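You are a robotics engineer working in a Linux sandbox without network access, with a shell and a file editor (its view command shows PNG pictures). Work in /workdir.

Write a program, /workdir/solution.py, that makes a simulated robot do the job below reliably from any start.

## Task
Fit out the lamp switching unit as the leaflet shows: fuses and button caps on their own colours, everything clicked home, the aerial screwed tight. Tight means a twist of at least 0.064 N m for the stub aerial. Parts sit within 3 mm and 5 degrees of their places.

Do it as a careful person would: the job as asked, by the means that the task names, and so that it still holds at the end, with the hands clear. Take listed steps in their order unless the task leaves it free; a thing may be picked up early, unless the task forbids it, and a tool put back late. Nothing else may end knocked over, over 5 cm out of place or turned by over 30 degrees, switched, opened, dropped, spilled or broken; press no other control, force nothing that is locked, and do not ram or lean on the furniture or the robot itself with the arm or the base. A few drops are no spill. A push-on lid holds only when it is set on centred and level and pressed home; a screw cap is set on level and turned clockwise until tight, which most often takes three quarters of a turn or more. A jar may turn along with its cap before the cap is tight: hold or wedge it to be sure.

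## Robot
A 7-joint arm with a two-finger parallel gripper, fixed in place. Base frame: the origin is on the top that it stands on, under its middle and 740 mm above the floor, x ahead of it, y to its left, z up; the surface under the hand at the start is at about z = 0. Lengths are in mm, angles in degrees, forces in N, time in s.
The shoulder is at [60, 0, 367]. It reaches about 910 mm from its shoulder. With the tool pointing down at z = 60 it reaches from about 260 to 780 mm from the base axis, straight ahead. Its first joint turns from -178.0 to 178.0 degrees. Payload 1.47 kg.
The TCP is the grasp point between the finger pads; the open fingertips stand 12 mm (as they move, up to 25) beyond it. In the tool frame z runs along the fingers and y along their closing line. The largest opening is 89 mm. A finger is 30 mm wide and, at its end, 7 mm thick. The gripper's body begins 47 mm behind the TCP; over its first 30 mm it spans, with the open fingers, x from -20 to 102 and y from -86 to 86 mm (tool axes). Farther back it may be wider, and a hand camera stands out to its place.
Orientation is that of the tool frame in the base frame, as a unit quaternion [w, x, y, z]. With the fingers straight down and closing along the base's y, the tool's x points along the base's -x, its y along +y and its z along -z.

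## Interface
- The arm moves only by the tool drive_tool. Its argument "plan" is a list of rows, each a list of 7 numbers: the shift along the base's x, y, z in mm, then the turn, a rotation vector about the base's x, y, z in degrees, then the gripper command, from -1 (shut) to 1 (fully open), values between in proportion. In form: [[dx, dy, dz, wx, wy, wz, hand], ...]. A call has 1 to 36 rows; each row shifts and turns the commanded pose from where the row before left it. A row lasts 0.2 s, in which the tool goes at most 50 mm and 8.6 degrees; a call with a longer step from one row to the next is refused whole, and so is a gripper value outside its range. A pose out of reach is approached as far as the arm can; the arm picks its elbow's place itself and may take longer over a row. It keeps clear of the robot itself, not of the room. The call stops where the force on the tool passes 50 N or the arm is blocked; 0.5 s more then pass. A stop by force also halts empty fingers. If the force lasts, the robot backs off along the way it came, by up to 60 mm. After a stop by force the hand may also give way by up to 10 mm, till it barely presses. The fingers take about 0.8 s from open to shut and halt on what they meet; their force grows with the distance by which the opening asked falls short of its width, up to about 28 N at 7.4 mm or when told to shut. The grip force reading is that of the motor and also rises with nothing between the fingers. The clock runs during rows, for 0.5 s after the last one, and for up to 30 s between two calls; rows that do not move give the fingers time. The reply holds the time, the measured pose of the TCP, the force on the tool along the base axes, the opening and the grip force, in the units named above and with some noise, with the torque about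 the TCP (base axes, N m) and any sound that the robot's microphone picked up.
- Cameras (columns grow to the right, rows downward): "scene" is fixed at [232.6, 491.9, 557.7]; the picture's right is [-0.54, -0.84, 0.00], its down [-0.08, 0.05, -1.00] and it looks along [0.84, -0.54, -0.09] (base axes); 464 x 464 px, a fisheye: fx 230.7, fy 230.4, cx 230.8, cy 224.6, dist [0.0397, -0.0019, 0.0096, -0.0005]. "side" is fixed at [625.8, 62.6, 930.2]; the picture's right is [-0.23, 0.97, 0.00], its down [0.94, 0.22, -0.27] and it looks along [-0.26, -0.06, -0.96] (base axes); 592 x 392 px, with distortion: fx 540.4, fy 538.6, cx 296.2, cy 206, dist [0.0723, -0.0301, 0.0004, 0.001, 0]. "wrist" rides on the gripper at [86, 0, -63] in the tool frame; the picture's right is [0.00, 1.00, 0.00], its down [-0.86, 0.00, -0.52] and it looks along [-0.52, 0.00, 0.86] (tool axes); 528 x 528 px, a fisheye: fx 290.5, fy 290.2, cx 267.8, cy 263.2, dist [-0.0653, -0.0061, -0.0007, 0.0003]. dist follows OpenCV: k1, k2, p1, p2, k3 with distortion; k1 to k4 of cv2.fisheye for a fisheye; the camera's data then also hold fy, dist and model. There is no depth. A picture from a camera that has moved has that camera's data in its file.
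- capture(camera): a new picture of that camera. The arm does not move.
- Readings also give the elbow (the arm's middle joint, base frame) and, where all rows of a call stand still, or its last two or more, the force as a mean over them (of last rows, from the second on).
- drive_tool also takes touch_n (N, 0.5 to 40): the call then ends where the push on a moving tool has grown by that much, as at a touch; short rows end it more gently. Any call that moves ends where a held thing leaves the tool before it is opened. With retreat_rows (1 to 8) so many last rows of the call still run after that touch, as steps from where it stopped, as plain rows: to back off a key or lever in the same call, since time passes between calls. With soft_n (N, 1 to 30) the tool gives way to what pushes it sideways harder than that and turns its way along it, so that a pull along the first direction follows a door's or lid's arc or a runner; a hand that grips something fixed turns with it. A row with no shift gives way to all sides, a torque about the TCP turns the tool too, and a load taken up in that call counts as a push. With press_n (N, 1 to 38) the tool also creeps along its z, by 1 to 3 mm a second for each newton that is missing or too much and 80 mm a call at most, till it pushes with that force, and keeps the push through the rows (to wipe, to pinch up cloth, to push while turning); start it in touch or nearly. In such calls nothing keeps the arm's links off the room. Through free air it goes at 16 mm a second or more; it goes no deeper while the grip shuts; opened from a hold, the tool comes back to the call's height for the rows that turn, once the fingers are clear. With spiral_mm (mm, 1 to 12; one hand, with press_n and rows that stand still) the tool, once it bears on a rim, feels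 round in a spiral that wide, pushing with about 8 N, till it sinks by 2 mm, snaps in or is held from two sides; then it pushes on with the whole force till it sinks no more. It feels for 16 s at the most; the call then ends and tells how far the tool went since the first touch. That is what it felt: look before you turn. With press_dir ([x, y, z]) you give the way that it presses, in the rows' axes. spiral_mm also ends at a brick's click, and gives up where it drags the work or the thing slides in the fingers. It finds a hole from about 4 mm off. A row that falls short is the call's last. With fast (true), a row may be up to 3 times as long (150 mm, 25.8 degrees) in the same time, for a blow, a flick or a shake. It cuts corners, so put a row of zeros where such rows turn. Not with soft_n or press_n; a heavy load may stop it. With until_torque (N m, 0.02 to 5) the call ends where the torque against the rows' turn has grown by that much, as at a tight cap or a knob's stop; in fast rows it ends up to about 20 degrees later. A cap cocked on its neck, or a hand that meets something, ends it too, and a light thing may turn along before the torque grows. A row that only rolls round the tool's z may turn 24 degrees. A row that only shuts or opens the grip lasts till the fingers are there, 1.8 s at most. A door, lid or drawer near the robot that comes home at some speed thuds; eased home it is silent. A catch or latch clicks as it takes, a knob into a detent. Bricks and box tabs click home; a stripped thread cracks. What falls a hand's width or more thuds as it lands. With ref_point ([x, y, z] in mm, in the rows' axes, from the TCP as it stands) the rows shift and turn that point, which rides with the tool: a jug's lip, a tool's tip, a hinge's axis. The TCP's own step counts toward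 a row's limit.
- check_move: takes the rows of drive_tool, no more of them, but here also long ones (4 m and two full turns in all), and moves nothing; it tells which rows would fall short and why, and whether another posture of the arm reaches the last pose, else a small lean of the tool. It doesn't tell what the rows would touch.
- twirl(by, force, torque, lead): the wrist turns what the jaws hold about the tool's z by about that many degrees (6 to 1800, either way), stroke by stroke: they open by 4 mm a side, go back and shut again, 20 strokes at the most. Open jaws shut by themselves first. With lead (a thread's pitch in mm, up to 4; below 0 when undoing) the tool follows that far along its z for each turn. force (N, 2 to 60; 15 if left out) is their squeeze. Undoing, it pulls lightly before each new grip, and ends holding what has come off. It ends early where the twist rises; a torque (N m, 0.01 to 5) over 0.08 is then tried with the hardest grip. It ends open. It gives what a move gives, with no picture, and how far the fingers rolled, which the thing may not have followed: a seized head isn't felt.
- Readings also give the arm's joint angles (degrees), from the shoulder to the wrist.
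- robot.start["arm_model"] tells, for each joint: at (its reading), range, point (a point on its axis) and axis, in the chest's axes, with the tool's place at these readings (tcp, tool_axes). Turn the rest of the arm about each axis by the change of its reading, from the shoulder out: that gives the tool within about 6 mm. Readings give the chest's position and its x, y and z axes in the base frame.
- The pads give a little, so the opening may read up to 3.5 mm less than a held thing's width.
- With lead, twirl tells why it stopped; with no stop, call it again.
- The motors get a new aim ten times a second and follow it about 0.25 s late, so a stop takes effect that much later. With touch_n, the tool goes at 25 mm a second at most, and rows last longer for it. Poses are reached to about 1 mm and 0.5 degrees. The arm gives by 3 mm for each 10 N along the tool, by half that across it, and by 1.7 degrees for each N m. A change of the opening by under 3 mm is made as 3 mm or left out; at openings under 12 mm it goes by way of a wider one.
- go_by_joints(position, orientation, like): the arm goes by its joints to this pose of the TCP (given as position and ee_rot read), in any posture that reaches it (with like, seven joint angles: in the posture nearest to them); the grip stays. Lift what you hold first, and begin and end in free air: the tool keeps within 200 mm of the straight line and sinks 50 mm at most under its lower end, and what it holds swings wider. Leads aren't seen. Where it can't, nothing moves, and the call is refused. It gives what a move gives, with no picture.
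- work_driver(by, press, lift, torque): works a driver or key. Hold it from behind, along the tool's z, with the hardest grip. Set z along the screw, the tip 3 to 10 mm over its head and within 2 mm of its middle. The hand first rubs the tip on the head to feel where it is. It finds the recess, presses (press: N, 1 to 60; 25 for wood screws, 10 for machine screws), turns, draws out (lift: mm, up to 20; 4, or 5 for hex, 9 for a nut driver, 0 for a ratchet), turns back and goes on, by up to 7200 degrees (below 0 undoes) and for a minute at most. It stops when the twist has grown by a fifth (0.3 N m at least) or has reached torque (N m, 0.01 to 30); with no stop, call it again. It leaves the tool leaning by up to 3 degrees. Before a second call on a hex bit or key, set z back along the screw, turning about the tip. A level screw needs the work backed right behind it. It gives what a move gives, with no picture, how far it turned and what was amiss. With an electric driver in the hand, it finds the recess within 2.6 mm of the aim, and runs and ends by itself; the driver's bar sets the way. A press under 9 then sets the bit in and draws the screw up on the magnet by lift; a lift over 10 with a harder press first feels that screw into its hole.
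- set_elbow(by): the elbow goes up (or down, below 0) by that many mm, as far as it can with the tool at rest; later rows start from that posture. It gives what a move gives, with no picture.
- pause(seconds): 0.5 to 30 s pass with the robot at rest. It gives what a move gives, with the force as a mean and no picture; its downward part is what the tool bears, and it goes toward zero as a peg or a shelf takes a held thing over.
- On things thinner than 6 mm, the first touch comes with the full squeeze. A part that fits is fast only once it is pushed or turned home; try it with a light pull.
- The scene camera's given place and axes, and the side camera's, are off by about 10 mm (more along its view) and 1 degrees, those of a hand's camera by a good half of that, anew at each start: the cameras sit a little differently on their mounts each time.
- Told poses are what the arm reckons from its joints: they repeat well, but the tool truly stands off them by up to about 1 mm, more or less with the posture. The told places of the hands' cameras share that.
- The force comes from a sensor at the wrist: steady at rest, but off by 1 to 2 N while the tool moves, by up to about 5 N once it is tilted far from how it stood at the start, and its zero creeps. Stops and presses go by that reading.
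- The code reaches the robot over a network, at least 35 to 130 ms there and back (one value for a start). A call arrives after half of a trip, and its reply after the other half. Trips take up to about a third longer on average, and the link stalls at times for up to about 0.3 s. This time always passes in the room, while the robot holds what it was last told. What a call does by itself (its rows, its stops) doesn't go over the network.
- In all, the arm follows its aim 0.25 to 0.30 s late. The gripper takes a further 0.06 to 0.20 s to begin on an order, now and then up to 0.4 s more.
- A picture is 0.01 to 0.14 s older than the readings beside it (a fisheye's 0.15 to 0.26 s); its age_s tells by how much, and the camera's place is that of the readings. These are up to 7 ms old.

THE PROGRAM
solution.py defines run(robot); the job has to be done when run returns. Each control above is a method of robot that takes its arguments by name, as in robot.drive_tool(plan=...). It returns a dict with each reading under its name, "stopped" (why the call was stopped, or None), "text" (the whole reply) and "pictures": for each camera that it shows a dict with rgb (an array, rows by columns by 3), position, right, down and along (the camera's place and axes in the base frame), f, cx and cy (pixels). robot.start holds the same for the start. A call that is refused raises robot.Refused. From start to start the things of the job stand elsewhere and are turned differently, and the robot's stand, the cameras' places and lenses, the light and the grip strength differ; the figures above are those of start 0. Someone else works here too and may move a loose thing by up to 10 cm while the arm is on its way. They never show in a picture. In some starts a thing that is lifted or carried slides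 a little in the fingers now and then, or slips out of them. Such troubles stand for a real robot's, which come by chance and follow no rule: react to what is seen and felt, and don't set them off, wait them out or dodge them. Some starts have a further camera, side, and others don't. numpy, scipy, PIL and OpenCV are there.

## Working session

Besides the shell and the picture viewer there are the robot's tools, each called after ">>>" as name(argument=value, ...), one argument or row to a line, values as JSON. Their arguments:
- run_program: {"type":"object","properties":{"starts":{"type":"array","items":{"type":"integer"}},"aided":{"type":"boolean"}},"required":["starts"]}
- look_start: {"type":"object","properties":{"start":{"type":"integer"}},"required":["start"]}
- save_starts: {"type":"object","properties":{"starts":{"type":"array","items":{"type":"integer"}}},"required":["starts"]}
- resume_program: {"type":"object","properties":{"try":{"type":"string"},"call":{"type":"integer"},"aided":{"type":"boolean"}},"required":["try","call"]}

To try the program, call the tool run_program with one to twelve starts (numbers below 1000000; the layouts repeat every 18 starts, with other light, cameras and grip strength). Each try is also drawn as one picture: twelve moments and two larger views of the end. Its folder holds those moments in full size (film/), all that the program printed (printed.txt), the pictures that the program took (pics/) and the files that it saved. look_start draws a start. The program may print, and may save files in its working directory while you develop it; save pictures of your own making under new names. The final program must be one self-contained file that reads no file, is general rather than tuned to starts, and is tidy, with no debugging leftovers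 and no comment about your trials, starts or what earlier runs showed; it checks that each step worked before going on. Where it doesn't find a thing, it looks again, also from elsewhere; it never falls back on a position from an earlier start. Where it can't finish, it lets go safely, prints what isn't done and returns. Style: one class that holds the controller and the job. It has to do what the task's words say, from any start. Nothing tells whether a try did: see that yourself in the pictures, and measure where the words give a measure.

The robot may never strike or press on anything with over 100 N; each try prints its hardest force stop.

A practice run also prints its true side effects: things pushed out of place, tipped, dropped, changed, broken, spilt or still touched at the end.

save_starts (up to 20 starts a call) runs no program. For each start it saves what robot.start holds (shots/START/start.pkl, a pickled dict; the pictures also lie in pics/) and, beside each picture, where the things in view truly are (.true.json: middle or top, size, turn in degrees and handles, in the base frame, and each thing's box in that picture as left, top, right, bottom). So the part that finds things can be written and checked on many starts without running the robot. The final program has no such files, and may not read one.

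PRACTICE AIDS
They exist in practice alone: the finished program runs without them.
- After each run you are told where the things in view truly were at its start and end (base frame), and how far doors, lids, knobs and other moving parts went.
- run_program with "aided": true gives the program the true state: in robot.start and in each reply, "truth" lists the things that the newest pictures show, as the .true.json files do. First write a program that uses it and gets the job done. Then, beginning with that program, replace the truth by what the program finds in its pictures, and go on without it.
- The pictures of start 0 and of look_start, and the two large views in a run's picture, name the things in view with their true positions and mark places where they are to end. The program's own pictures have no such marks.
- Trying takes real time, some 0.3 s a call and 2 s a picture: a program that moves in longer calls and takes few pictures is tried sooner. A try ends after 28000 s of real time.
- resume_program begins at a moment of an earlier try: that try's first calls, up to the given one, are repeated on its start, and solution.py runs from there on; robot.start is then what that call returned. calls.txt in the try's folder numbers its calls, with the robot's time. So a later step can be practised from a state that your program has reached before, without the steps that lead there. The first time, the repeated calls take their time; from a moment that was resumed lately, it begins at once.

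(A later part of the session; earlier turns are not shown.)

```bash
cd /workdir; cat src/c_edges.py src/d_find.py
```

```text
# ---------------------------------------------------------------- the fisheye on the wrist

def camera_pose(picture):
    axes = np.array([picture['right'], picture['down'], picture['along']], float).T
    return pose(Rotation.from_matrix(axes).as_matrix(), picture['position'])


def make_view(picture, tool, gap, mount):
    """A picture with its lens, the pose of the hand and the corrected pose of the camera."""
    angles = np.linspace(0, 1.3, 600)
    told = camera_pose(picture)
    return Record(raw=np.asarray(picture['rgb'], np.float32), told=told, camera=told @ mount,
                  focal=np.array([picture['f'], picture['fy']]), angles=angles,
                  centre=np.array([picture['cx'], picture['cy']]),
                  lens=np.append(np.asarray(picture['dist'])[::-1], 1),
                  hand=Record(form=hand_shape(round(gap, 1)), frame=tool), load=[])


def bent(view, angles):
    return angles * np.polyval(view.lens, angles * angles)


def project(view, points):
    local = (points - view.camera[:3, 3]) @ view.camera[:3, :3]
    radius = np.hypot(local[..., 0], local[..., 1]) + 1e-9
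    angles = np.minimum(np.arctan2(radius, local[..., 2]), view.angles[-1])
    return local[..., :2] * (bent(view, angles) / radius)[..., None] * view.focal + view.centre


def rays_through(view, pixels):
    flat = (pixels - view.centre) / view.focal
    angles = np.interp(length(flat), bent(view, view.angles), view.angles)[..., None]
    local = np.concatenate([unit_length(flat) * np.sin(angles), np.cos(angles)], -1)
    return local @ view.camera[:3, :3].T


def on_plane(view, pixels, height):
    rays, eye = rays_through(view, pixels), view.camera[:3, 3]
    return eye + rays * (height - eye[2]) / np.minimum(rays[..., 2:], -1e-3)


def in_frame(view, pixels, border=0):
    size = np.array(view.rgb.shape[1::-1])
    return (((pixels >= border) & (pixels <= size - 1 - border)).all(-1)
            & (length(pixels - view.centre) < 0.52 * size[0] - border))


# ---------------------------------------------------------------- fitting outlines

def outline(view, thing, scene):
    """Points on a thing's visible edges, their normals in the picture and their contrast."""
    form, frame, eye = thing.form, thing.frame, view.camera[:3, 3]
    starts, ends, left, right, owner = form.edges
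    front = form.normals @ carry(inverse(frame), eye) > form.levels
    shade = 0.5 + 0.5 * (form.normals @ frame[2, :3]).clip(0)
    crease = front[left] & front[right] & (abs(shade[left] - shade[right]) > 0.3)
    chosen = np.flatnonzero(((front[left] != front[right]) | crease)
                            & (form.materials[owner] != OTHER))
    starts, ends = carry(frame, starts), carry(frame, ends)
    spans = length(project(view, starts[chosen]) - project(view, ends[chosen]))
    counts = np.clip(np.round(spans / 2.5), 1, 30).astype(int)
    edge, spans = np.repeat(chosen, counts), np.repeat(spans, counts)
    share = np.concatenate([(np.arange(n) + 0.5) / n for n in counts])
    runs, crease, own = (ends - starts)[edge], crease[edge], form.materials[owner[edge]]
    inner, outer = np.where(front[left], [left, right], [right, left])[:, edge]
    points = starts[edge] + share[:, None] * runs
    sights, ranges, pixels = unit_length(points - eye), length(points - eye), project(view, points)

    outward = unit_length(np.cross(sights, runs))
    widths = [((points - carry(frame, form.centres[face])) * outward).sum(1) / ranges * view.focal[0]
              for face in (inner, outer)]
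    outward *= np.sign(widths[0])[:, None]
    probes = np.vstack([sights + outward * step / view.focal[0] for step in (-2, -0.3, 0.3, 2.2)])
    met, seen = (column.reshape(4, -1) for column in cast(scene, eye, probes))
    contrast = (PALETTE[seen[2]] * np.where(crease, shade[outer], 0.8)[:, None]
                - PALETTE[own] * shade[inner, None]) @ (np.eye(3) - 0.2)
    good = ((seen[0] == own) & (seen[1] == own) & (seen[2] == seen[3]) & (seen[2] != OTHER)
            & (met[1:3].min(0) > ranges - 4) & (length(contrast) > 18)
            & ((seen[2] == own) == crease) & (~crease | (np.abs(widths).min(0) > 1.5))
            & ((spans < 12) | (abs(share - 0.5) < 0.5 - 2 / spans.clip(1)))
            & (spans > 0.5) & in_frame(view, pixels, 6))
    normals = unit_length(project(view, points + 1e-3 * runs) - pixels)[:, ::-1] * [1, -1]
    normals *= np.sign((normals * (project(view, points + outward / 10) - pixels)).sum(1))[:, None]
    return Record(points=points[good], pixels=pixels[good], normals=normals[good],
                  contrast=unit_length(contrast[good]), owner=owner[edge][good])


def edge_offsets(view, line, reach):
    """How far, in pixels, the picture's edges lie outside an outline, and how plain they are."""
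    steps = np.arange(-reach - 4, reach + 4.01, 0.25)
    places = line.pixels[:, None] + steps[:, None] * line.normals[:, None]
    along = line.normals[:, None, ::-1] * [1, -1]
    profile = np.mean([cv2.remap(view.rgb, (places + side * along).astype(np.float32), None,
                                 cv2.INTER_LINEAR) for side in (-1, 0, 1)], 0) / 255
    rise = ((profile[:, 8:] - profile[:, :-8]) @ (np.eye(3) - 0.2) * line.contrast[:, None]).sum(2)
    liking = np.exp(-0.5 * (steps[4:-4] / (1.2 * reach)) ** 2) * (abs(steps[4:-4]) <= reach)
    best, rows = (rise * liking).argmax(1) + 4, np.arange(len(rise))
    light = profile[rows[:, None], best[:, None] + np.arange(-9, 10)] ** 2.2
    inner, outer = light[:, :2].mean(1), light[:, -2:].mean(1)
    mixed = ((light.mean(1) - inner) * (outer - inner)).sum(1) / (length(outer - inner) ** 2 + 1e-9)
    fine = (0.5 - mixed) * 19 / 4
    return steps[best] + fine.clip(-2, 2), np.clip(rise[rows, best - 4] / 0.08, 0, 1) * (abs(fine) < 1.3)


def edge_terms(view, thing, scene, reach):
    """An outline with its offsets and their change, per mm, as its points move in the room."""
    line = outline(view, thing, scene)
    line.offsets, line.weights = (edge_offsets(view, line, reach) if len(line.points)
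                                  else np.zeros((2, 0)))
    line.slopes = np.stack([((project(view, line.points + 0.01 * axis) - line.pixels)
                             * line.normals).sum(1) / 0.01 for axis in np.eye(3)], 1)
    return line


def levers(line, frame):
    """Change of the offsets with a shift and turn of the outline along a frame's own axes."""
    turns = np.radians(np.cross(line.points - frame[:3, 3], line.slopes))
    return np.hstack([line.slopes @ frame[:3, :3], turns @ frame[:3, :3]])


def joined(lines):
    return (np.concatenate([line.offsets for line in lines]),
            np.concatenate([line.weights for line in lines]))


def robust_step(slopes, offsets, weights, drift, spread, reach):
    """The step that best meets the offsets, stray ones aside, and the spread of the unknowns."""
    step = np.zeros(len(spread))
    for _ in range(8):
        misses = (offsets - slopes @ step) / max(0.3, reach / 5)
        trust = weights / (1 + misses ** 2) / (0.6 * max(1, reach / 3)) ** 2
        normal = slopes.T @ (slopes * trust[:, None]) + np.diag(1 / np.square(spread))
        step = np.linalg.solve(normal, slopes.T @ (trust * offsets) - drift / np.square(spread))
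    return step


def refine(views, thing, others, spread, reaches, axes=np.eye(3)):
    """Fit a thing's frame to its outlines; gives the share of them that the pictures bear out.

    spread limits the three shifts and three turns along the given axes, about the thing's middle.
    """
    drift, support = np.zeros(6), 0.0
    for reach in reaches:
        lines = [edge_terms(view, thing, [thing, view.hand] + view.load + others, reach)
                 for view in views]
        offsets, weights = joined(lines)
        if len(offsets) < 8:
            return 0.0
        pivot = pose(axes, middle_of(thing))
        slopes = np.vstack([levers(line, pivot) for line in lines])
        step = robust_step(slopes, offsets, weights, drift, spread, reach)
        thing.frame, drift = pivot @ twist(step) @ inverse(pivot) @ thing.frame, drift + step
        support = np.mean(weights * (abs(offsets - slopes @ step) < 1))
    return support


def middle_of(thing):
    corners = thing.form.corners
    return carry(thing.frame, (corners.min(0) + corners.max(0)) / 2)


def calibrate(views, unit, mount, reaches):
    """Fit the camera's mount together with the unit, allowing for the arm's small errors."""
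    spread = np.concatenate([[6, 6, 6, 0.7, 0.7, 0.7], [20, 20, 0.5, 0.1, 0.1, 10]]
                            + [[0.4, 0.4, 0.4, 0.06, 0.06, 0.06]] * len(views))
    drift = np.zeros(len(spread))
    for reach in reaches:
        lines = [edge_terms(view, unit, [unit, view.hand], reach) for view in views]
        slopes = []
        for index, (view, line) in enumerate(zip(views, lines)):
            rows = np.zeros((len(line.points), len(views) + 2, 6))
            rows[:, 0], rows[:, 1] = -levers(line, view.camera), levers(line, unit.frame)
            rows[:, index + 2] = levers(line, view.hand.frame)
            slopes.append(rows.reshape(-1, len(spread)))
        step = robust_step(np.vstack(slopes), *joined(lines), drift, spread, reach)
        mount, unit.frame = mount @ twist(step[:6]), unit.frame @ twist(step[6:12])
        drift[:12] += step[:12]
        for view in views:
            view.camera = view.told @ mount
    return mount


# ---------------------------------------------------------------- finding things by colour

KINDS = ([('fuse', colour) for colour in FUSE_COLOURS] + [('cap', colour) for colour in CAP_COLOURS]
         + [('relay', 'blue'), ('radio', 'red'), ('aerial', 'brass'), ('rack', 'rack')])
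AKIN = dict.fromkeys(('yellow', 'brass', 'orange'), ('yellow', 'brass', 'orange'))
RESTS = dict(fuse=[spin(X, 90), spin(Y, 90), spin(X, 180)],
             cap=[np.eye(3), spin(X, 90), spin(X, 180)],
             relay=[spin(X, 90), np.eye(3), spin(Y, 90), spin(X, 180)],
             radio=[np.eye(3), spin(X, 180), spin(Y, 75), spin(Y, -75)],
             aerial=[spin(X, 94), np.eye(3)], rack=[np.eye(3)])


def chroma_of(rgb):
    total = rgb.sum(-1) + 15
    return ((rgb[..., 0] - rgb[..., 1]) / total,
            (rgb[..., 2] - (rgb[..., 0] + rgb[..., 1]) / 2) / total, total)


def colour_balance(pictures):
    """Gains that give the bench top, the commonest bluish colour in view, its usual hue."""
    rgb = np.vstack([cv2.blur(np.asarray(p, np.float32), (3, 3))[::3, ::3].reshape(-1, 3)
                     for p in pictures])
    chroma, usual = np.stack(chroma_of(rgb)[:2], 1), chroma_of(PALETTE[TABLE])[:2]
    cells, index, counts = np.unique(np.round(chroma / 0.015), axis=0, return_inverse=True,
                                     return_counts=True)
    peak = np.argmax(counts * np.exp(-0.5 * (length(cells * 0.015 - usual) / 0.05) ** 2))
    near = length(chroma - chroma[index.ravel() == peak].mean(0)) < 0.025
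    gains = PALETTE[TABLE] / np.median(rgb[near], 0)
    return (gains / gains.mean()).astype(np.float32)


def read_colours(view, balance):
    """Balance a view and work out how well each pixel suits each material."""
    view.rgb = view.raw * balance
    red, blue, total = chroma_of(cv2.GaussianBlur(view.rgb, (0, 0), 0.7))
    misses = []
    for _, (a, b), (c, d), scatter, _ in LOOKS.values():
        share = (((red - a) * (c - a) + (blue - b) * (d - b)) / ((c - a) ** 2 + (d - b) ** 2)).clip(0, 1)
        misses.append(((red - a - share * (c - a)) ** 2 + (blue - b - share * (d - b)) ** 2)
                      / scatter ** 2)
    bench = total[misses[TABLE] < 2]
    level = float(np.median(bench)) if len(bench) > 3000 else 343.0
    view.rgb *= 343 / level
    light = np.log(total / level)
    view.suits = np.array([np.exp(-0.5 * (miss + ((light - light.clip(*look[4])) / 0.2) ** 2))
                           for miss, look in zip(misses, LOOKS.values())], np.float16)
    height, width = total.shape
    view.grid = np.dstack(np.meshgrid(np.arange(width), np.arange(height))).astype(float)
    view.floor = np.asarray(view.suits[TABLE], np.float32)


def forget(view, hiding):
    """Start explaining a view afresh, knowing only what hides the bench."""
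    view.rays = rays_through(view, view.grid[::2, ::2].reshape(-1, 2) + 0.5)
    view.open = in_frame(view, view.grid, 2)
    view.open[int(view.centre[1] + 0.53 * view.focal[1]):] = False
    view.ground = view.floor.copy()
    explain(view, [view.hand, Record(form=STAND, frame=np.eye(4))] + hiding)


def explain(view, things):
    """Take the pixels that known things account for out of the search for new ones."""
    seen = cast(things, view.camera[:3, 3], view.rays)[1].reshape(view.grid[::2, ::2, 0].shape)
    for material in set(np.unique(seen)) - {TABLE}:
        covered = cv2.resize(cv2.dilate((seen == material).astype(np.uint8), np.ones((3, 3))),
                             view.open.shape[::-1], interpolation=cv2.INTER_NEAREST) > 0
        if material in (FINGER, OTHER):
            view.open &= ~covered
        else:
            view.ground[covered] = np.maximum(view.ground[covered], view.suits[material][covered])


def pixels_of(view, points):
    """Row and column of the pixels that show the points, and whether the view is open there."""
    pixels = project(view, points)
    columns, rows = np.moveaxis(np.round(pixels).astype(int), -1, 0)
    where = rows.clip(0, view.open.shape[0] - 1), columns.clip(0, view.open.shape[1] - 1)
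    return where, view.open[where] & in_frame(view, pixels)


def likeness(views, form, frames, thinning=1):
    """For each frame: the pixels' net vote for the shape lying so, their count, the share seen."""
    keep = np.flatnonzero(form.materials[form.owner] != OTHER)[::thinning]
    points, materials = carry(frames, form.points[keep]), form.materials[form.owner[keep]]
    outward = form.outward[keep] @ frames[:, :3, :3].swapaxes(1, 2)
    votes, count, whole = np.zeros((3, len(frames)))
    for view in views:
        sights = view.camera[:3, 3] - points
        sizes = ((outward * sights).sum(-1).clip(0) / length(sights) ** 3
                 * form.areas[keep] * thinning * view.focal.prod())
        where, shown = pixels_of(view, points)
        odds = view.suits[(materials,) + where] - np.maximum(view.ground[where], 0.25)
        votes += (sizes * shown * odds).sum(1)
        count += (sizes * shown).sum(1)
        whole += sizes.sum(1)
    return votes, count + 1e-6, count / (whole + 1e-6)


def agreement(views, thing):
    votes, count, _ = likeness(views, thing.form, thing.frame[None], 2)
    return votes[0] / count[0]


def climb(score, frame, pivot, spread, rounds=4, axes=np.eye(3)):
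    """Improve a frame by trying ever smaller shifts and turns along the given axes."""
    random = np.random.default_rng(0)
    for scale in 0.55 ** np.arange(rounds):
        steps = random.normal(size=(50, 6)) * spread * scale
        steps[0] = 0
        about = pose(axes, carry(frame, pivot))
        moves = np.tile(np.eye(4), (len(steps), 1, 1))
        moves[:, :3, :3], moves[:, :3, 3] = spin(steps[:, 3:]), steps[:, :3]
        frames = about @ moves @ inverse(about) @ frame
        scores = score(frames)
        frame = frames[scores.argmax()]
    return scores.max(), frame


def blobs(view, colour, least, most):
    """Pixels at the middles of unexplained patches of a colour, within a range of sizes in mm2."""
    mask = (view.suits[MATERIALS.index(colour)] - view.ground > 0.35) & view.open
    _, _, stats, middles = cv2.connectedComponentsWithStats(mask.astype(np.uint8))
    places, eye = on_plane(view, middles[1:], 5), view.camera[:3, 3]
    areas = stats[1:, 4] * length(places - eye) ** 2 / view.focal.prod()
    return middles[1:][(areas > least) & (areas < most) & (stats[1:, 4] > 7)
                       & (length(places - eye) < 800) & (length(places) < 1000)]


def surround(views, place, radius):
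    """The share of a ring round a place that is bench top or otherwise accounted for."""
    ring = place + radius * spin(Z * np.arange(0, 360, 10)[:, None])[:, :, 0]
    looks = [(view,) + pixels_of(view, ring) for view in views]
    return (sum(((view.ground[where] > 0.25) & shown).sum() for view, where, shown in looks)
            / max(8 * len(views), sum(shown.sum() for _, _, shown in looks)))


def views_of(views, place, most=3):
    showing = [view for view in views if pixels_of(view, place)[1]]
    return sorted(showing, key=lambda view: length(view.camera[:3, 3] - place))[:most]


def resting(form, axes, support=0.0):
    """The frame of a shape that lies turned so on a level support, its origin over zero."""
    return pose(axes, Z * (support - (form.corners @ axes[2]).min()))


def lay(views, pixel, kind, colour, supports):
    """The best way for a part to lie so that its colour shows at a pixel of the first view."""
    form = part_shape(kind, colour)
    own = form.materials[form.owner] == MATERIALS.index(colour)
    heart = np.average(form.points[own], 0, form.areas[own])
    yaws = pose_stack(spin(Z * np.arange(0, 360, 15)[:, None]))
    found = []
    for (rank, axes), support in itertools.product(enumerate(RESTS[kind]), supports):
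        frames = yaws @ resting(form, axes, support)
        hearts = carry(frames, heart[None])[:, 0]
        frames[:, :3, 3] += on_plane(views[0], pixel, hearts[0, 2]) - hearts
        first = frames[likeness(views, form, frames, 2)[0].argmax()]
        votes, frame = climb(lambda tried: likeness(views, form, tried, 2)[0], first, heart,
                             [2.5, 2.5, 0, 0, 0, 7], 3)
        found.append((votes - 0.08 * abs(votes) * (rank > 0), frame))
    votes, frame = max(found, key=lambda entry: entry[0])
    return Record(kind=kind, colour=colour, form=form, frame=frame, votes=votes, views=views)


def pose_stack(axes):
    frames = np.tile(np.eye(4), (len(axes), 1, 1))
    frames[:, :3, :3] = axes
    return frames


def find_parts(views, kinds, supports, wanted=lambda place: True):
    """Parts in unexplained patches; where readings compete for a patch, the best one gets it."""
    guesses = []
    for kind, colour in kinds:
        sizes, radius = ((500, 6000), 90) if kind == 'rack' else ((20, 1800), 42)
        seeds = [(view, pixel, on_plane(view, pixel, 7)) for view in views
                 for pixel in blobs(view, colour, *sizes)]
        done = []
        for view, pixel, place in sorted(seeds, key=lambda s: length(s[0].camera[:3, 3] - s[2])):
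            if any(length(place - other) < 18 for other in done) or not wanted(place):
                continue
            showing = [view] + [other for other in views_of(views, place) if other is not view][:2]
            if surround(showing, place, radius) > 0.6:
                done.append(place)
                guesses.append(lay(showing, pixel, kind, colour, supports(place)))
    found = []
    for guess in sorted(guesses, key=lambda guess: -guess.votes):
        votes, count, _ = likeness(guess.views, guess.form, guess.frame[None])
        guess.match = votes[0] / count[0]
        if guess.match > 0.15 and votes[0] > max(10, 0.5 * guess.votes):
            found.append(guess)
            for view in views:
                explain(view, [guess])
    return found


def find_unit(views, form):
    """The frame at which the unit best suits the large green patches, and how well."""
    yaws = pose_stack(spin(Z * np.arange(0, 360, 12)[:, None]))
    shifts = [(x, y, 0) for x in range(-60, 61, 20) for y in range(-60, 61, 20)]
    places = [on_plane(view, pixel, BOARD) for view in views
              for pixel in blobs(view, 'green', 4000, 50000)]
    best, done = (0.0, None), []
    for place in places:
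        if any(length(place - other) < 50 for other in done):
            continue
        done.append(place)
        showing = views_of(views, place)
        frames = np.vstack([pose(place=place * [1, 1, 0] + shift) @ yaws for shift in shifts])
        for first in frames[np.argsort(-likeness(showing, form, frames, 13)[0])[:3]]:
            for axes in (np.eye(3), spin(Z, 180)):
                _, frame = climb(lambda tried: likeness(showing, form, tried, 3)[0],
                                 first @ pose(axes), 0 * Z, [8, 8, 0, 0, 0, 4])
                votes, count, seen = likeness(showing, form, frame[None])
                match = votes[0] / count[0] * min(1, seen[0] / 0.5)
                best = max(best, (match, frame), key=lambda entry: entry[0])
    return best


def find_leaflet(views):
    """The frame at which the leaflet's white margin best shows against its surroundings."""
    foot, top = np.array([0, -94, 2.0]), np.array([0, 56, 266.0])
    slope = unit_length(top - foot)
    margin = [(foot + X * x, slope) for x in np.linspace(-195, 195, 14)]
    margin += [(foot + X * x + slope * up, -np.sign(x) * X)
               for x in (-210, 210) for up in np.linspace(10, 250, 9)]
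    probes = np.array([[point + inward * step for point, inward in margin] for step in (6, -12)])
    paper = [cv2.blur(view.suits[MATERIALS.index('grey')].astype(np.float32), (3, 3))
             for view in views]

    def score(frames):
        total, parts = 0, np.repeat(np.eye(3), [14, 9, 9], 0)
        for view, white in zip(views, paper):
            (inner, shown), (outer, also) = (pixels_of(view, carry(frames, p)) for p in probes)
            facing_eye = ((view.camera[:3, 3] - frames[:, :3, 3] - frames[:, :3, :3] @ foot)
                          * (frames[:, :3, :3] @ np.cross(X, slope))).sum(1) > 20
            votes = white[inner] * (0.3 + view.floor[outer]) - 2 * view.floor[inner] - 0.3
            total = total + (votes * shown * also * facing_eye[:, None]) @ parts
        return total.sum(1) + 2 * total.min(1)

    frames = []
    for view in views:
        bench = cv2.morphologyEx((view.floor > 0.3).astype(np.uint8), cv2.MORPH_OPEN, np.ones((5, 5)))
        for contour in cv2.findContours(bench, cv2.RETR_LIST, cv2.CHAIN_APPROX_NONE)[0]:
            if len(contour) > 150:
                rim = on_plane(view, contour[::5, 0].astype(float), 0)
                for place, run in zip(rim, np.roll(rim, 4, 0) - np.roll(rim, -4, 0)):
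                    frames += [pose(spin(Z, bearing(side * run)), place) @ pose(place=-foot)
                               for side in (-1, 1) if 200 < length(place) < 1100]
    if not frames:
        return 0.0, None
    firsts = np.array(frames)[np.argsort(-score(np.array(frames)))[:6]]
    return max((climb(score, first, foot, [12, 12, 0, 0, 0, 3], 5) for first in firsts),
               key=lambda entry: entry[0])


def refit_leaflet(views, leaflet):
    face = Record(form=LEAFLET_FACE, frame=leaflet.frame)
    refine(views, face, [], [10, 10, 0.01, 0.01, 0.01, 3], (10, 6, 3))
    leaflet.frame = face.frame


def showing(view, part, others):
    """The share of a part's unhidden surface that has its own colour in a view."""
    form, eye = part.form, view.camera[:3, 3]
    sights = carry(part.frame, form.points) - eye
    sizes = -(form.outward @ part.frame[:3, :3].T * unit_length(sights)).sum(1) * form.areas
    unhidden = cast([part, view.hand] + others, eye, unit_length(sights))[0] > length(sights) - 0.1
    sizes = sizes.clip(0) * unhidden
    suits = view.suits[(form.materials[form.owner],) + pixels_of(view, eye + sights)[0]]
    return sizes @ suits / (sizes.sum() + 1)


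def standing_height(view, seat, home, unit):
    """How far above its home a part shows in its socket, or None if it isn't there."""
    fit, best = FITS[seat.kind], (0.15, None)
    for rise in np.arange(0, fit.mouth - fit.home + 1, 2):
        part = Record(form=seat.form, frame=shifted(home, rise * Z))
        support = refine([view], part, [unit], [0.15, 0.15, 2, 0.5, 0.5, 0.3], (3, 2, 2))
        score = support * showing(view, part, [unit])
        if score > best[0]:
            best = score, float((part.frame - home)[2, 3])
    return best[1]
```

```bash
cd /workdir; cat src/e_grips.py; sed -n 1,420p src/f_job.py
```

```text
# ---------------------------------------------------------------- ways to hold a part

def lowest(tool, gap):
    """The height of the fingers' lowest corner."""
    return carry(tool, fingertip_corners(round(gap, 1)))[:, 2].min()


@lru_cache(maxsize=None)
def fingertip_corners(gap):
    return np.vstack([corners for material, corners in finger_solids(gap) if material == 'finger'])


def underside(part):
    return carry(part.frame, part.form.corners)[:, 2].min()


def closing_axes(part):
    """Level lines, in a part's own axes, along which the fingers can close on it."""
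    up = part.frame[2, :3]
    if part.kind not in ROUND:
        axes = [X, Y, Z]
    elif abs(up[2]) > 0.7:
        axes = [toward(angle) for angle in range(0, 180, 20)]
    else:
        axes = [unit_length(np.cross(Z, up))] + [Z] * (part.kind == 'cap')
    return [side * axis for axis in axes for side in (1, -1) if abs(axis @ up) < 0.4]


def width_along(part, axis):
    return 12.8 if part.kind == 'aerial' else float(np.ptp(part.form.corners @ axis))


def awkwardness(tool):
    """A cost that grows as the tool turns away from the arm's easiest way to hold it."""
    return length(turn_between(pose(facing(bearing(tool[:3, 3]), 10)), tool)) / 150


def grip(part, tool, axis, cost):
    """Ways to come at a grip, with the fingers well open and barely so."""
    width = width_along(part, axis)
    rise = unit_length(0.7 * Z - tool[:3, 2])
    back = max(55, (62 - lowest(tool, width)) / rise[2])
    path = [shifted(tool, rise * share * back + 4 * Z) for share in (1, 0.6, 0.3, 0.1, 0)] + [tool]
    held = Record(kind=part.kind, colour=part.colour, form=part.form, width=width, axis=axis,
                  hold=settled(inverse(tool) @ part.frame, axis, part), chances=0)
    return [Record(path=path, gaps=[width + play], held=held, cost=cost + extra + awkwardness(tool))
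            for play, extra in ((12, 0), (5, 1.5))]


def fitting_grips(part):
    """Grips on a part as it lies in which it can go straight to its socket."""
    fit, up, found = FITS[part.kind], part.frame[2, :3], []
    standing = up[2] > 0.9
    leans = (0, 15, -15, 30, -30) if standing else (fit.lean, fit.lean - 3)
    for axis, lean, extra in itertools.product(closing_axes(part), leans, fit.spare):
        side = np.cross(Z, axis)
        if not (standing or side @ up > 0.8) or (part.kind == 'radio' and axis @ X):
            continue
        along = -np.cos(np.radians(lean)) * Z - np.sin(np.radians(lean)) * side
        width = width_along(part, axis)
        tool = part.frame @ pose(np.array([np.cross(axis, along), axis, along]).T,
                                 (fit.free + extra) * Z - fingertip(width) * along)
        short = underside(part) + fit.lift - lowest(tool, width)
        tool = shifted(tool, max(short, 0) * Z if standing else tool[:3, 0] * short / tool[2, 0])
        if pad_cover(part, tool, axis) > 4:
            found += grip(part, tool, axis, abs(lean - leans[0]) / 12 + extra / 2)
    return found


def carrying_grips(part):
    """All grips on a part as it lies that will do to carry it somewhere better."""
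    found, middle = [], middle_of(part)
    if part.kind == 'aerial':
        middle = carry(part.frame, 20 * Z)
    for axis, tilt, shift, lift in itertools.product(
            closing_axes(part), range(-36, 61, 12), range(-20, 21, 4), (0.8, 4)):
        axes = facing(bearing(part.frame[:3, :3] @ axis) + 90, tilt)
        width = width_along(part, axis)
        tool = pose(axes, middle - fingertip(width) * axes[:, 2] + shift * axes[:, 0])
        tool = shifted(tool, (underside(part) + lift - lowest(tool, width)) * Z)
        cover = pad_cover(part, tool, axis)
        if cover > 3:
            off_middle = max(0, abs(carry(inverse(tool), middle)[0]) - 8)
            found += grip(part, tool, axis, 20 / cover + off_middle / 8 + abs(tilt - 10) / 60
                          + 1.5 * abs(axis[2]))
    return found


def pad_cover(part, tool, axis):
    """The area of the part's flanks, in mm2, that lies under the less covered of the pads."""
    points, areas = skin(part.kind, part.colour)
    width, across = width_along(part, axis), points @ axis
    x, _, z = carry(inverse(tool) @ part.frame, points).T
    under = (abs(x) < 14.5) & (z < fingertip(width) - 1)
    middle = (across.min() + across.max()) / 2
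    return min(areas[under & (side * (across - middle) > width / 2 - 1.2)].sum() for side in (1, -1))


@lru_cache(maxsize=None)
def skin(kind, colour):
    form = shape(part_shape(kind, colour).solids, 0.9)
    return form.points, form.areas


def settled(hold, axis, part):
    """A part's pose in the hand once the pads have squared and centred it."""
    along = hold[:3, :3] @ axis
    square = Rotation.align_vectors([Y * np.sign(along[1])], [along])[0].as_matrix()
    middle = middle_of(Record(form=part.form, frame=hold))
    return pose(square, middle * [1, 0, 1]) @ pose(place=-middle) @ hold


def seatings(held, home):
    """Ways to bring a held part down toward its home, which is a frame in the room."""
    fit, found = FITS[held.kind], []
    angles = range(0, 360, 15) if held.kind in ROUND else range(0, 360, 180)
    travel = fit.mouth - fit.home
    for angle in angles[:1] if held.kind == 'radio' else angles:
        tool = home @ pose(spin(Z, angle)) @ inverse(held.hold)
        top = max(travel + 40, 70 - lowest(tool, held.width))
        for short, extra in fit.shorts:
            found.append(Record(
                path=[shifted(tool, rise * Z) for rise in (top, top / 2, travel, short)],
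                gaps=[held.width, held.width + 7], short=short,
                cost=awkwardness(tool) + extra))
    return found


def stances(held):
    """The directions, in a held part's own axes, that may point up when it is put down."""
    first = X if abs(held.axis[2]) > 0.5 else Z
    ups = [side * axis for axis in (first, np.cross(first, held.axis)) for side in (1, -1)]
    return [up for up in ups if up[2] > -0.5 and (up[2] < 0.5 or held.kind not in TOPPLING)]


def layings(held, spot):
    """Ways to put a held part down at a spot on the bench, each with the part as it then lies."""
    found = []
    for up, heading in itertools.product(stances(held), range(0, 360, 30)):
        x, _, z = held.hold[:3, :3] @ up
        tool = pose(facing(heading, np.degrees(np.arctan2(x, -z))))
        part = Record(kind=held.kind, colour=held.colour, form=held.form, frame=tool @ held.hold)
        shift = spot - middle_of(part) * [1, 1, 0] - underside(part) * Z
        tool, part.frame = shifted(tool, shift), shifted(part.frame, shift)
        drop = max(0.0, 0.6 - lowest(tool, held.width))
        if drop < 6 and z < -0.3:
            unsteady = 3 * abs(up[0]) if held.kind == 'fuse' else -2 * up[2]
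            found.append(Record(
                path=[shifted(tool, (drop + rise) * Z) for rise in (70, 35, 12, 0)], part=part,
                gaps=[held.width, held.width + 14],
                cost=drop / 2 + unsteady))
    return found


def downward_ways(place, headings, gap, rise):
    """Ways to bring the fingertips straight down to a place."""
    tools = [pose(facing(heading, 0), place + fingertip(gap) * Z) for heading in headings]
    return [Record(path=[shifted(tool, share * rise * Z) for share in (1, 0.5, 0.1, 0)],
                   gaps=[gap], cost=awkwardness(tool)) for tool in tools]


# ---------------------------------------------------------------- the robot at work

class Fitter:
    """Drives the arm, keeps track of the bench and fits the parts in the leaflet's order.

    A step that doesn't work out raises RuntimeError; the part is then begun afresh.
    """

    SEEDS = np.array([(-swivel, 25, swivel, 120, roll, bend, 0) for swivel, roll, bend in (
        (0, 0, 45), (0, 0, -45), (0, 90, 60), (0, -90, 60), (0, 160, 60), (0, -160, 60),
        (0, 80, -50), (0, -80, -50), (25, 0, 45), (-25, 0, 45), (50, 0, 45), (-50, 0, 45))], float)
    FEELING = ((0, 0), (1.5, 0), (-1.5, 0), (0, 1.4), (0, -1.4), (3, 0), (-3, 0))
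    CELLS = np.dstack(np.meshgrid(np.arange(-600, 1001, 10.0), np.arange(-1000, 1001, 10.0),
                                  indexing='ij') + (np.zeros((161, 201)),))

    def __init__(self, robot):
        self.robot = robot
        model = robot.start['arm_model']
        chest = pose(np.array(robot.start['chest axes']).T, robot.start['chest position'])
        self.rest = np.array(model['at'])
        self.limits = np.array(model['range'], float).T
        self.pivots = carry(chest, model['point'])
        self.axes = unit_length(np.array(model['axis']) @ chest[:3, :3].T)
        self.tool_at_rest = chest @ pose(Rotation.from_matrix(
            np.array(model['tool_axes']).T).as_matrix(), model['tcp'])

        self.mount, self.balance = np.eye(4), None
        self.unit = self.leaflet = self.held = None
        self.loose, self.seats, self.hints, self.printed = [], [], [], ()
        self.bench, self.bare, self.known, self.seen, self.searched = np.zeros(
            (5,) + self.CELLS.shape[:2], bool)
        self.to_clutter = self.to_wall = np.full(self.bare.shape, 1e3)
        self.floor = 270
        self.opening = robot.start['finger_gap']
        self.snaps = self.sweeps = 0
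        self.zero = np.zeros(3)
        self.heed(robot.start)
        self.lens_place = inverse(self.tool) @ camera_pose(robot.start['pictures']['wrist'])

    # ------------------------------------------------------------ commands and readings

    def heed(self, reply):
        w, x, y, z = reply['ee_rot']
        self.tool = pose(Rotation.from_quat([x, y, z, w]).as_matrix(), reply['position'])
        self.joints = np.array(reply['joint angles'])
        self.gap = reply['finger_gap']
        self.force = np.array(reply['wrist_force'])
        self.snaps += any(line.startswith('heard') and ('snap' in line or 'click' in line)
                          for line in reply['text'].splitlines())
        if self.held and self.gap < self.held.width - 4:
            self.held = None
            self.hints += [self.tool[:3, 3] * [1, 1, 0]]
            raise RuntimeError('it slipped out of the fingers')
        return reply

    def nudge(self, shift, turn=(0, 0, 0), step=40, rests=2, **guard):
        """Shift and turn the tool, in rows of a given length; tells why it stopped short."""
        rows = int(np.clip(np.ceil(max(length(shift) / step, length(turn) / 8)), 1, 36 - rests))
        hand = [float(np.clip(2 * self.opening / 89 - 1, -1, 1))]
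        plan = [(np.append(shift, turn) / rows).tolist() + hand] * rows + [[0] * 6 + hand] * rests
        return self.heed(self.robot.drive_tool(plan=plan, **guard))['stopped']

    def move(self, target, **manner):
        return self.nudge((target - self.tool)[:3, 3], turn_between(self.tool, target), **manner)

    def creep(self, target):
        """Go to a pose through space that ought to be free, ready to stop at a touch."""
        if self.move(target, touch_n=8) or length((target - self.tool)[:3, 3]) > 3:
            raise RuntimeError('the hand was held up on its way')

    def settle(self, target):
        for _ in range(3):
            shift, turn = (target - self.tool)[:3, 3], turn_between(self.tool, target)
            if abs(shift).max() < 0.2 and abs(turn).max() < 0.3:
                break
            self.nudge(0.8 * shift, 0.8 * turn)

    def set_hand(self, opening):
        if abs(opening - self.opening) > 1:
            self.opening = opening
            self.nudge(0 * Z, rests=2)

    def rise(self):
        """Lift the hand, and what it holds, clear of all that lies on the bench."""
        short = self.floor + 8 - carry(self.tool, self.outline_of_hand())[:, 2].min()
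        if short > 3:
            ways = [short * Z, short * Z - self.tool[:3, 2] * short]
            self.nudge(max(ways, key=lambda way: min(
                15, self.room(carry(shifted(self.tool, way), self.outline_of_hand())).min())))

    # ------------------------------------------------------------ the arm's kinematics

    def chain(self, joints):
        """Tool poses, joint axes and joint places for rows of joint angles."""
        frame = np.tile(np.eye(4), (len(joints), 1, 1))
        step, axes, places = frame.copy(), [], []
        for axis, pivot, angles in zip(self.axes, self.pivots, np.radians(joints - self.rest).T):
            cross = np.cross(np.eye(3), axis)
            step[:, :3, :3] = (np.eye(3) + np.sin(angles)[:, None, None] * cross
                               + (1 - np.cos(angles))[:, None, None] * (cross @ cross))
            step[:, :3, 3] = pivot - step[:, :3, :3] @ pivot
            frame = frame @ step
            axes.append(frame[:, :3, :3] @ axis)
            places.append(frame[:, :3, :3] @ pivot + frame[:, :3, 3])
        return frame @ self.tool_at_rest, np.stack(axes, 1), np.stack(places, 1)

    def solve(self, targets, seeds, rounds):
        """Joint angles for tool poses, the elbow kept as in the seeds, and which ones will do."""
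        joints = np.array(seeds, float)
        for remaining in range(rounds, -1, -1):
            tools, axes, places = self.chain(joints)
            turns = Rotation.from_matrix(targets[:, :3, :3] @ tools[:, :3, :3].swapaxes(1, 2))
            errors = np.c_[(targets - tools)[:, :3, 3] / 200, turns.as_rotvec()]
            if remaining == 0:
                break
            slopes = np.concatenate(
                [np.cross(axes, tools[:, None, :3, 3] - places) / 200, axes], 2)
            hold = np.diag([0, 0, 0.02 if remaining > 4 else 0.001, 0, 0, 0, 0])
            pull = np.radians(seeds - joints) @ hold * (remaining > 4)
            steps = np.degrees(np.linalg.solve(
                slopes @ slopes.swapaxes(1, 2) + hold + np.eye(7) * 1e-3,
                slopes @ errors[..., None] + pull[..., None])[..., 0])
            joints += steps / np.maximum(1, abs(steps).max(1) / 25)[:, None]
            joints[:, 4::2] = (joints[:, 4::2] + 180) % 360 - 180
            joints[:, 3] = np.maximum(joints[:, 3], 33)
        inside = ((joints > self.limits[0] + 5) & (joints < self.limits[1] - 5)).all(1)
        return joints, inside & (length(errors) < 0.004) & (self.arm_room(joints) > 8)

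    def strain(self, joints):
        """How awkward postures are: twisted, near a joint's limit or with the wrist straight."""
        slack = np.minimum(joints - self.limits[0], self.limits[1] - joints)
        return (abs(joints[:, 2]) / 40 + abs(joints[:, 4]) / 150 + (55 - joints[:, 3]).clip(0) / 12
                + (np.maximum(0, 22 - slack) / 14).sum(1) + np.maximum(0, 1 - abs(joints[:, 5]) / 15))

    def reachable(self, ways):
        """Those of the ways that the arm can follow, each with its best first posture."""
        firsts, lasts = (np.repeat([way.path[end] for way in ways], len(self.SEEDS), 0)
                         for end in (0, -1))
        seeds = np.tile(self.SEEDS, (len(ways), 1))
        seeds[:, 0] += bearing((firsts[:, :3, 3] - 200 * firsts[:, :3, 2] - self.pivots[0]).T)
        starts, good = self.solve(firsts, seeds, 28)
        ends, also = self.solve(lasts, starts, 10)
        costs = ((self.strain(starts) + self.strain(ends)) / 2 + abs(ends - starts).max(1) / 60
                 + abs(starts - self.joints).max(1) / 200)
        costs[~(good & also) | (abs(ends - starts).max(1) > 45)] = np.inf
        for way, cost, postures in zip(ways, costs.reshape(len(ways), -1),
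                                       starts.reshape(len(ways), -1, 7)):
            way.posture, way.total = postures[cost.argmin()], way.cost + cost.min()
        return sorted((way for way in ways if way.total < np.inf), key=lambda way: way.total)

    # ------------------------------------------------------------ keeping clear

    def cell_of(self, points):
        index = np.round((points[..., :2] - self.CELLS[0, 0, :2]) / 10).astype(int)
        return tuple(np.moveaxis(index.clip(0, np.array(self.bare.shape) - 1), -1, 0))

    def room(self, points):
        """Distance of points from the tall things: stand, leaflet, wall and other gear."""
        cell, heights = self.cell_of(points), points[..., 2]
        room = np.minimum(distance(STAND, points), self.to_wall[cell] - 50 * (heights > 130))
        room = np.minimum(room, np.maximum(self.to_clutter[cell], heights - 115))
        if self.leaflet:
            room = np.minimum(room, distance(LEAFLET, carry(inverse(self.leaflet.frame), points)))
        return room

    def arm_room(self, joints):
        """Least clearance of the arm's links from the room, and of the hand from the arm."""
        tools, axes, places = self.chain(joints)
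        elbow, wrist, flange = places[:, 3], places[:, 4], places[:, 6]
        shoulder, head = places[:, 1], flange - 97 * axes[:, 6]
        upper = [shoulder + share * (places[:, 2] - shoulder) for share in (0.3, 0.65, 1)]
        fore = [wrist - back * axes[:, 4] for back in (300, 220, 140, 70)]
        balls = np.stack([elbow] + fore + [wrist, head, (head + flange) / 2, flange], 1)
        radii = np.array([70, 55, 50, 50, 60, 72, 52, 48, 46])
        room = (np.minimum(self.room(balls), balls[..., 2] - 25) - radii).min(1)
        hand = carry(tools, hand_points(40)[1][::5])
        for ball, radius in [(b, 65) for b in upper] + [(b, 50) for b in fore[:3]]:
            room = np.minimum(room, length(hand - ball[:, None]).min(1) - radius)
        return room

    def outline_of_hand(self):
        fingers, body = hand_points(round(self.gap))
        held = [carry(self.held.hold, self.held.form.corners)] if self.held else []
        return np.vstack([fingers[::12], body[::3], fingertip_corners(round(self.gap))] + held)

    def leeway(self, way, things):
        """The least room to spare round the hand along a way."""
        room = np.inf
        for gap in way.gaps:
            for points, margin in zip(hand_points(round(gap)), (0.6, 5)):
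                points = carry(np.array(way.path), points).reshape(-1, 3)
                room = min(room, (self.room(points[::2]).min() - 3) / 6,
                           points[:, 2].min() - 6 if margin > 1 else np.inf)
                low = points[points[:, 2] < 85]
                for thing in things:
                    local, corners = carry(inverse(thing.frame), low), thing.form.corners
                    near = ((local > corners.min(0) - 9) & (local < corners.max(0) + 9)).all(1)
                    if near.any():
                        room = min(room, distance(thing.form, local[near]).min() - margin)
                    if room < 0:
                        return room
        return room

    def feasible(self, ways, things):
        """Those of the ways that are clear of the things and within reach, the best first."""
        def clear():
            for way in sorted(ways, key=lambda way: way.cost):
                room = self.leeway(way, things)
                if room >= 0:
                    way.cost += max(0, 2 - room)
                    yield way

        candidates = clear()
        while batch := list(itertools.islice(candidates, 14)):
            yield from self.reachable(batch)

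    def leg_is_clear(self, start, end):
        """Whether a straight move in joint angles keeps its distance, or gains it in time."""
        joints = np.linspace(start, end, int(abs(end - start).max() / 3) + 3)
        points = carry(self.chain(joints)[0], self.outline_of_hand())
        room = np.minimum(self.room(points), points[..., 2] - self.floor + 10).min(1)
        room = np.minimum(room, self.arm_room(joints))
        travelled = np.linspace(0, abs(end - start).max(), len(joints))
        wanted = np.minimum(room[0] + 0.3 * travelled, room[-1] + 0.3 * travelled[::-1]) - 3
        return (room >= np.minimum(wanted, 20)).all()

    def routes(self, goal):
        """Lists of postures that lead to the goal by clear straight moves in joint angles."""
        def raised(joints, by):
            return joints - by * np.array([0, 1, 0, 0.4, 0, -0.6, 0])

        random = np.random.default_rng(0)
        detours = [(), (6,), (14,), (6, 6), (14, 14), (25, 25), (40, 40)]
        for attempt, lifts in enumerate(detours + list(random.uniform(5, 45, (80, 2)))):
            start = self.joints
            bases = [(start + goal) / 2] if len(lifts) == 1 else [start, goal]
            scatter = np.array([12, 8, 0, 15, 15, 20, 0]) * (attempt >= len(detours))
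            vias = [np.clip(raised(base, by) + random.normal(size=7) * scatter,
                            self.limits[0] + 8, self.limits[1] - 8) for base, by in zip(bases, lifts)]
            stops = [start] + vias + [goal]
            if vias and (self.arm_room(np.array(vias)).min() < 20 or any(
                    self.room(carry(tool, self.outline_of_hand())).min() < 20
                    or carry(tool, self.outline_of_hand())[:, 2].min() < self.floor + 10
                    for tool in self.chain(np.array(vias))[0])):
                continue
            if all(self.leg_is_clear(a, b) for a, b in zip(stops, stops[1:])):
                yield [hop for a, b in zip(stops, stops[1:]) for hop in self.hops(a, b)]

    def hops(self, start, end):
        """Split a move by joints into short pieces in which the tool sinks but little."""
        places = self.chain(np.linspace(start, end, 9))[0][:, :3, 3]
        if (min(places[0, 2], places[-1, 2]) - places[:, 2].min() < 30
                and abs(end - start)[:6].max() < 45 and length(places[-1] - places[0]) < 320):
            return [end]
        return self.hops(start, (start + end) / 2) + self.hops((start + end) / 2, end)

    def hop(self, joints, frame=None, halvings=2):
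        """Go by the joints to a posture, in halves if need be; tells whether the arm got there."""
        frame = self.chain(joints[None])[0][0] if frame is None else frame
        x, y, z, w = Rotation.from_matrix(frame[:3, :3]).as_quat().tolist()
        try:
            reply = self.robot.go_by_joints(position=frame[:3, 3].tolist(),
                                            orientation=[w, x, y, z], like=joints.tolist())
        except self.robot.Refused:
            return (halvings > 0 and self.hop((self.joints + joints) / 2, None, halvings - 1)
                    and self.hop(joints, frame, halvings - 1))
        if self.heed(reply)['stopped']:
            raise RuntimeError('the arm was stopped on its way')
        return (abs(self.joints - joints) < [45, 10, 45, 10, 45, 10, 45]).all()

    def is_near(self, way):
        return (length((way.path[0] - self.tool)[:3, 3]) < 35
                and abs(way.posture - self.joints).max() < 25)

    def travel(self, way):
        """Bring the tool to the first pose of a way; tells whether there was a route."""
        if self.is_near(way):
            self.creep(way.path[0])
            return True
        self.rise()
        return any(all(map(self.hop, route[:-1])) and self.hop(route[-1], way.path[0])
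                   for route in itertools.islice(self.routes(way.posture), 5))

    def begin(self, ways):
        """Go, with the hand set for it, to the start of the first way that the arm can get to."""
        for way in itertools.islice(ways, 7):
            if not self.held:
                self.rise()
                self.set_hand(way.gaps[0])
            if self.travel(way):
                return way
        raise RuntimeError('the arm has no clear way to it')

    # ------------------------------------------------------------ looking

    def photograph(self):
        picture = self.robot.capture(camera='wrist')['pictures']['wrist']
        view = make_view(picture, self.tool, self.gap, self.mount)
        view.load = self.in_hand()
        if self.balance is not None:
            read_colours(view, self.balance)
            forget(view, [self.leaflet] + view.load)
        return view

    def look_at(self, place, reach, turn=0):
        """A view of a place, if there is one to be had; turn asks for it from another side."""
        ways = []
        for swing, tilt, far in itertools.product(
                range(-180, 180, 30), (20, 0, 35, 50, 65, -20), (1, 1.3, 1.7, 2.2)):
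            tool = pose(facing(bearing(place) + turn + swing, tilt))
            camera = tool @ self.lens_place
            tool[:3, 3] = place - camera[:3, 2] * reach * far - camera[:3, 3]
            sight = place - camera[:3, 2] * np.linspace(25, reach * far, 12)[:, None]
            if (self.room(sight).min() > 3
                    and carry(tool, self.outline_of_hand())[:, 2].min() > self.floor + 8):
                ways.append(Record(path=[tool], gaps=[self.gap],
                                   cost=abs(swing) / 50 + abs(tilt - 15) / 30 + 4 * (far - 1)))
        if any(map(self.travel, itertools.islice(self.feasible(ways, []), 4))):
            return self.photograph()
        return None

    def in_hand(self):
        return [Record(form=self.held.form, frame=self.tool @ self.held.hold)] if self.held else []

    def survey(self):
        """Look over the bench from above until the unit and the leaflet are found."""
        views = [make_view(self.robot.start['pictures']['wrist'], self.tool, self.gap, self.mount)]
        self.nudge(max(0, 320 - self.tool[2, 3]) * Z)
        side = 1 if self.joints[6] > 0 else -1
        for azimuths in ((-75, -40, -5, 30, 65), (100, 135, -110, -145), (-57, -22, 12, 47)):
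            for azimuth in azimuths:
                tool = pose(facing(azimuth + side * 155, 0), 400 * toward(azimuth) + 320 * Z)
                if any(map(self.travel, self.feasible([Record(path=[tool], gaps=[89], cost=0)], []))):
                    views.append(self.photograph())
            balance = colour_balance([view.raw for view in views])
            for view in views:
                read_colours(view, balance)
                forget(view, [])
            (match, unit), (votes, leaflet) = find_unit(views, unit_shape()), find_leaflet(views)
            if match > 0.25 and votes > 25:
                self.unit = Record(form=unit_shape(), frame=unit)
                self.leaflet = Record(form=LEAFLET, frame=leaflet)
                self.balance, self.floor = balance, 130
                return views
        raise RuntimeError('the unit or its leaflet is not to be seen')

    def study(self, views):
        """Read the unit's colours, true the camera on it and note what lies about."""
        for view in views:
            explain(view, [self.leaflet, self.unit])
        self.chart(views)
        for _ in range(3):
            place = self.unit.frame[:3, 3] + BOARD * Z
            close = [view for turn in (150, 75, 0, -90) if (view := self.look_at(place, 270, turn))]
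            if min(agreement([view], self.unit) for view in close) > 0.1:
                break
            self.follow_unit()
            views = [view for view in views if not pixels_of(view, place)[1]]
        else:
            raise RuntimeError('the unit does not show well')

        def votes(*printed):
            return likeness(close, unit_shape(*printed), self.unit.frame[None])[0][0]

        pads = max(itertools.permutations(FUSE_COLOURS), key=votes)
        discs = max(itertools.permutations(CAP_COLOURS), key=lambda order: votes(pads, order))
        self.printed = pads, discs
        self.seats = seats_of(pads, discs)
        self.dress_unit()
        self.mount = calibrate(close + views_of(views, place), self.unit, self.mount,
                               (12, 8, 5, 3, 2, 2))
        for view in views + close:
            view.camera = view.told @ self.mount
            forget(view, [])
        refit_leaflet(views + close, self.leaflet)
        for view in views + close:
            explain(view, [self.leaflet])
        self.bare, self.known, self.seen = np.zeros((3,) + self.bare.shape, bool)
        self.take_stock(views + close)

    # ------------------------------------------------------------ keeping track of the unit

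    def unit_without(self, left_out):
        """The unit with the parts that stand in its seats, but for one."""
        fitted = tuple((seat.kind, seat.colour, seat.place[:2] + (seat.place[2] + round(seat.rise),))
                       for seat in self.seats if seat.rise is not None and seat is not left_out)
        return Record(form=unit_shape(*self.printed, fitted), frame=self.unit.frame)

    def dress_unit(self):
        self.unit.form = self.unit_without(None).form
        self.floor = max(52, self.unit.form.corners[:, 2].max() + 10)

    def home_of(self, seat):
        return self.unit.frame @ pose(place=seat.place)

    def off_unit(self, places):
        return (abs(carry(inverse(self.unit.frame), places)[..., :2]) - [124, 82]).max(-1)

    def sees_unit(self, views, about=BOARD * Z):
        """Whether views show the unit where it was; its frame is then trued about a point."""
        trial = Record(form=self.unit.form, frame=self.unit.frame)
        support = refine(views, trial, [], [3, 3, 0.7, 0.15, 0.15, 1], (6, 3, 2, 2))
        if support < 0.45 or agreement(views[-1:], trial) < 0.1:
            return False
        self.unit.frame = (pose(spin(Z, bearing(trial.frame[:3, 0])), carry(trial.frame, about))
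                           @ pose(place=np.negative(about)))
        return True

    def follow_unit(self):
        """Look at the unit afresh, as it may have been moved."""
        for turn, reach in ((0, 290), (70, 360), (-70, 360), (150, 420)):
            view = self.look_at(self.unit.frame[:3, 3], reach, turn)
            if view and self.sees_unit([view]):
                return
            match, frame = find_unit([view], self.unit.form) if view else (0, None)
            if match > 0.2:
                self.unit.frame = frame
                if self.sees_unit([view]):
```

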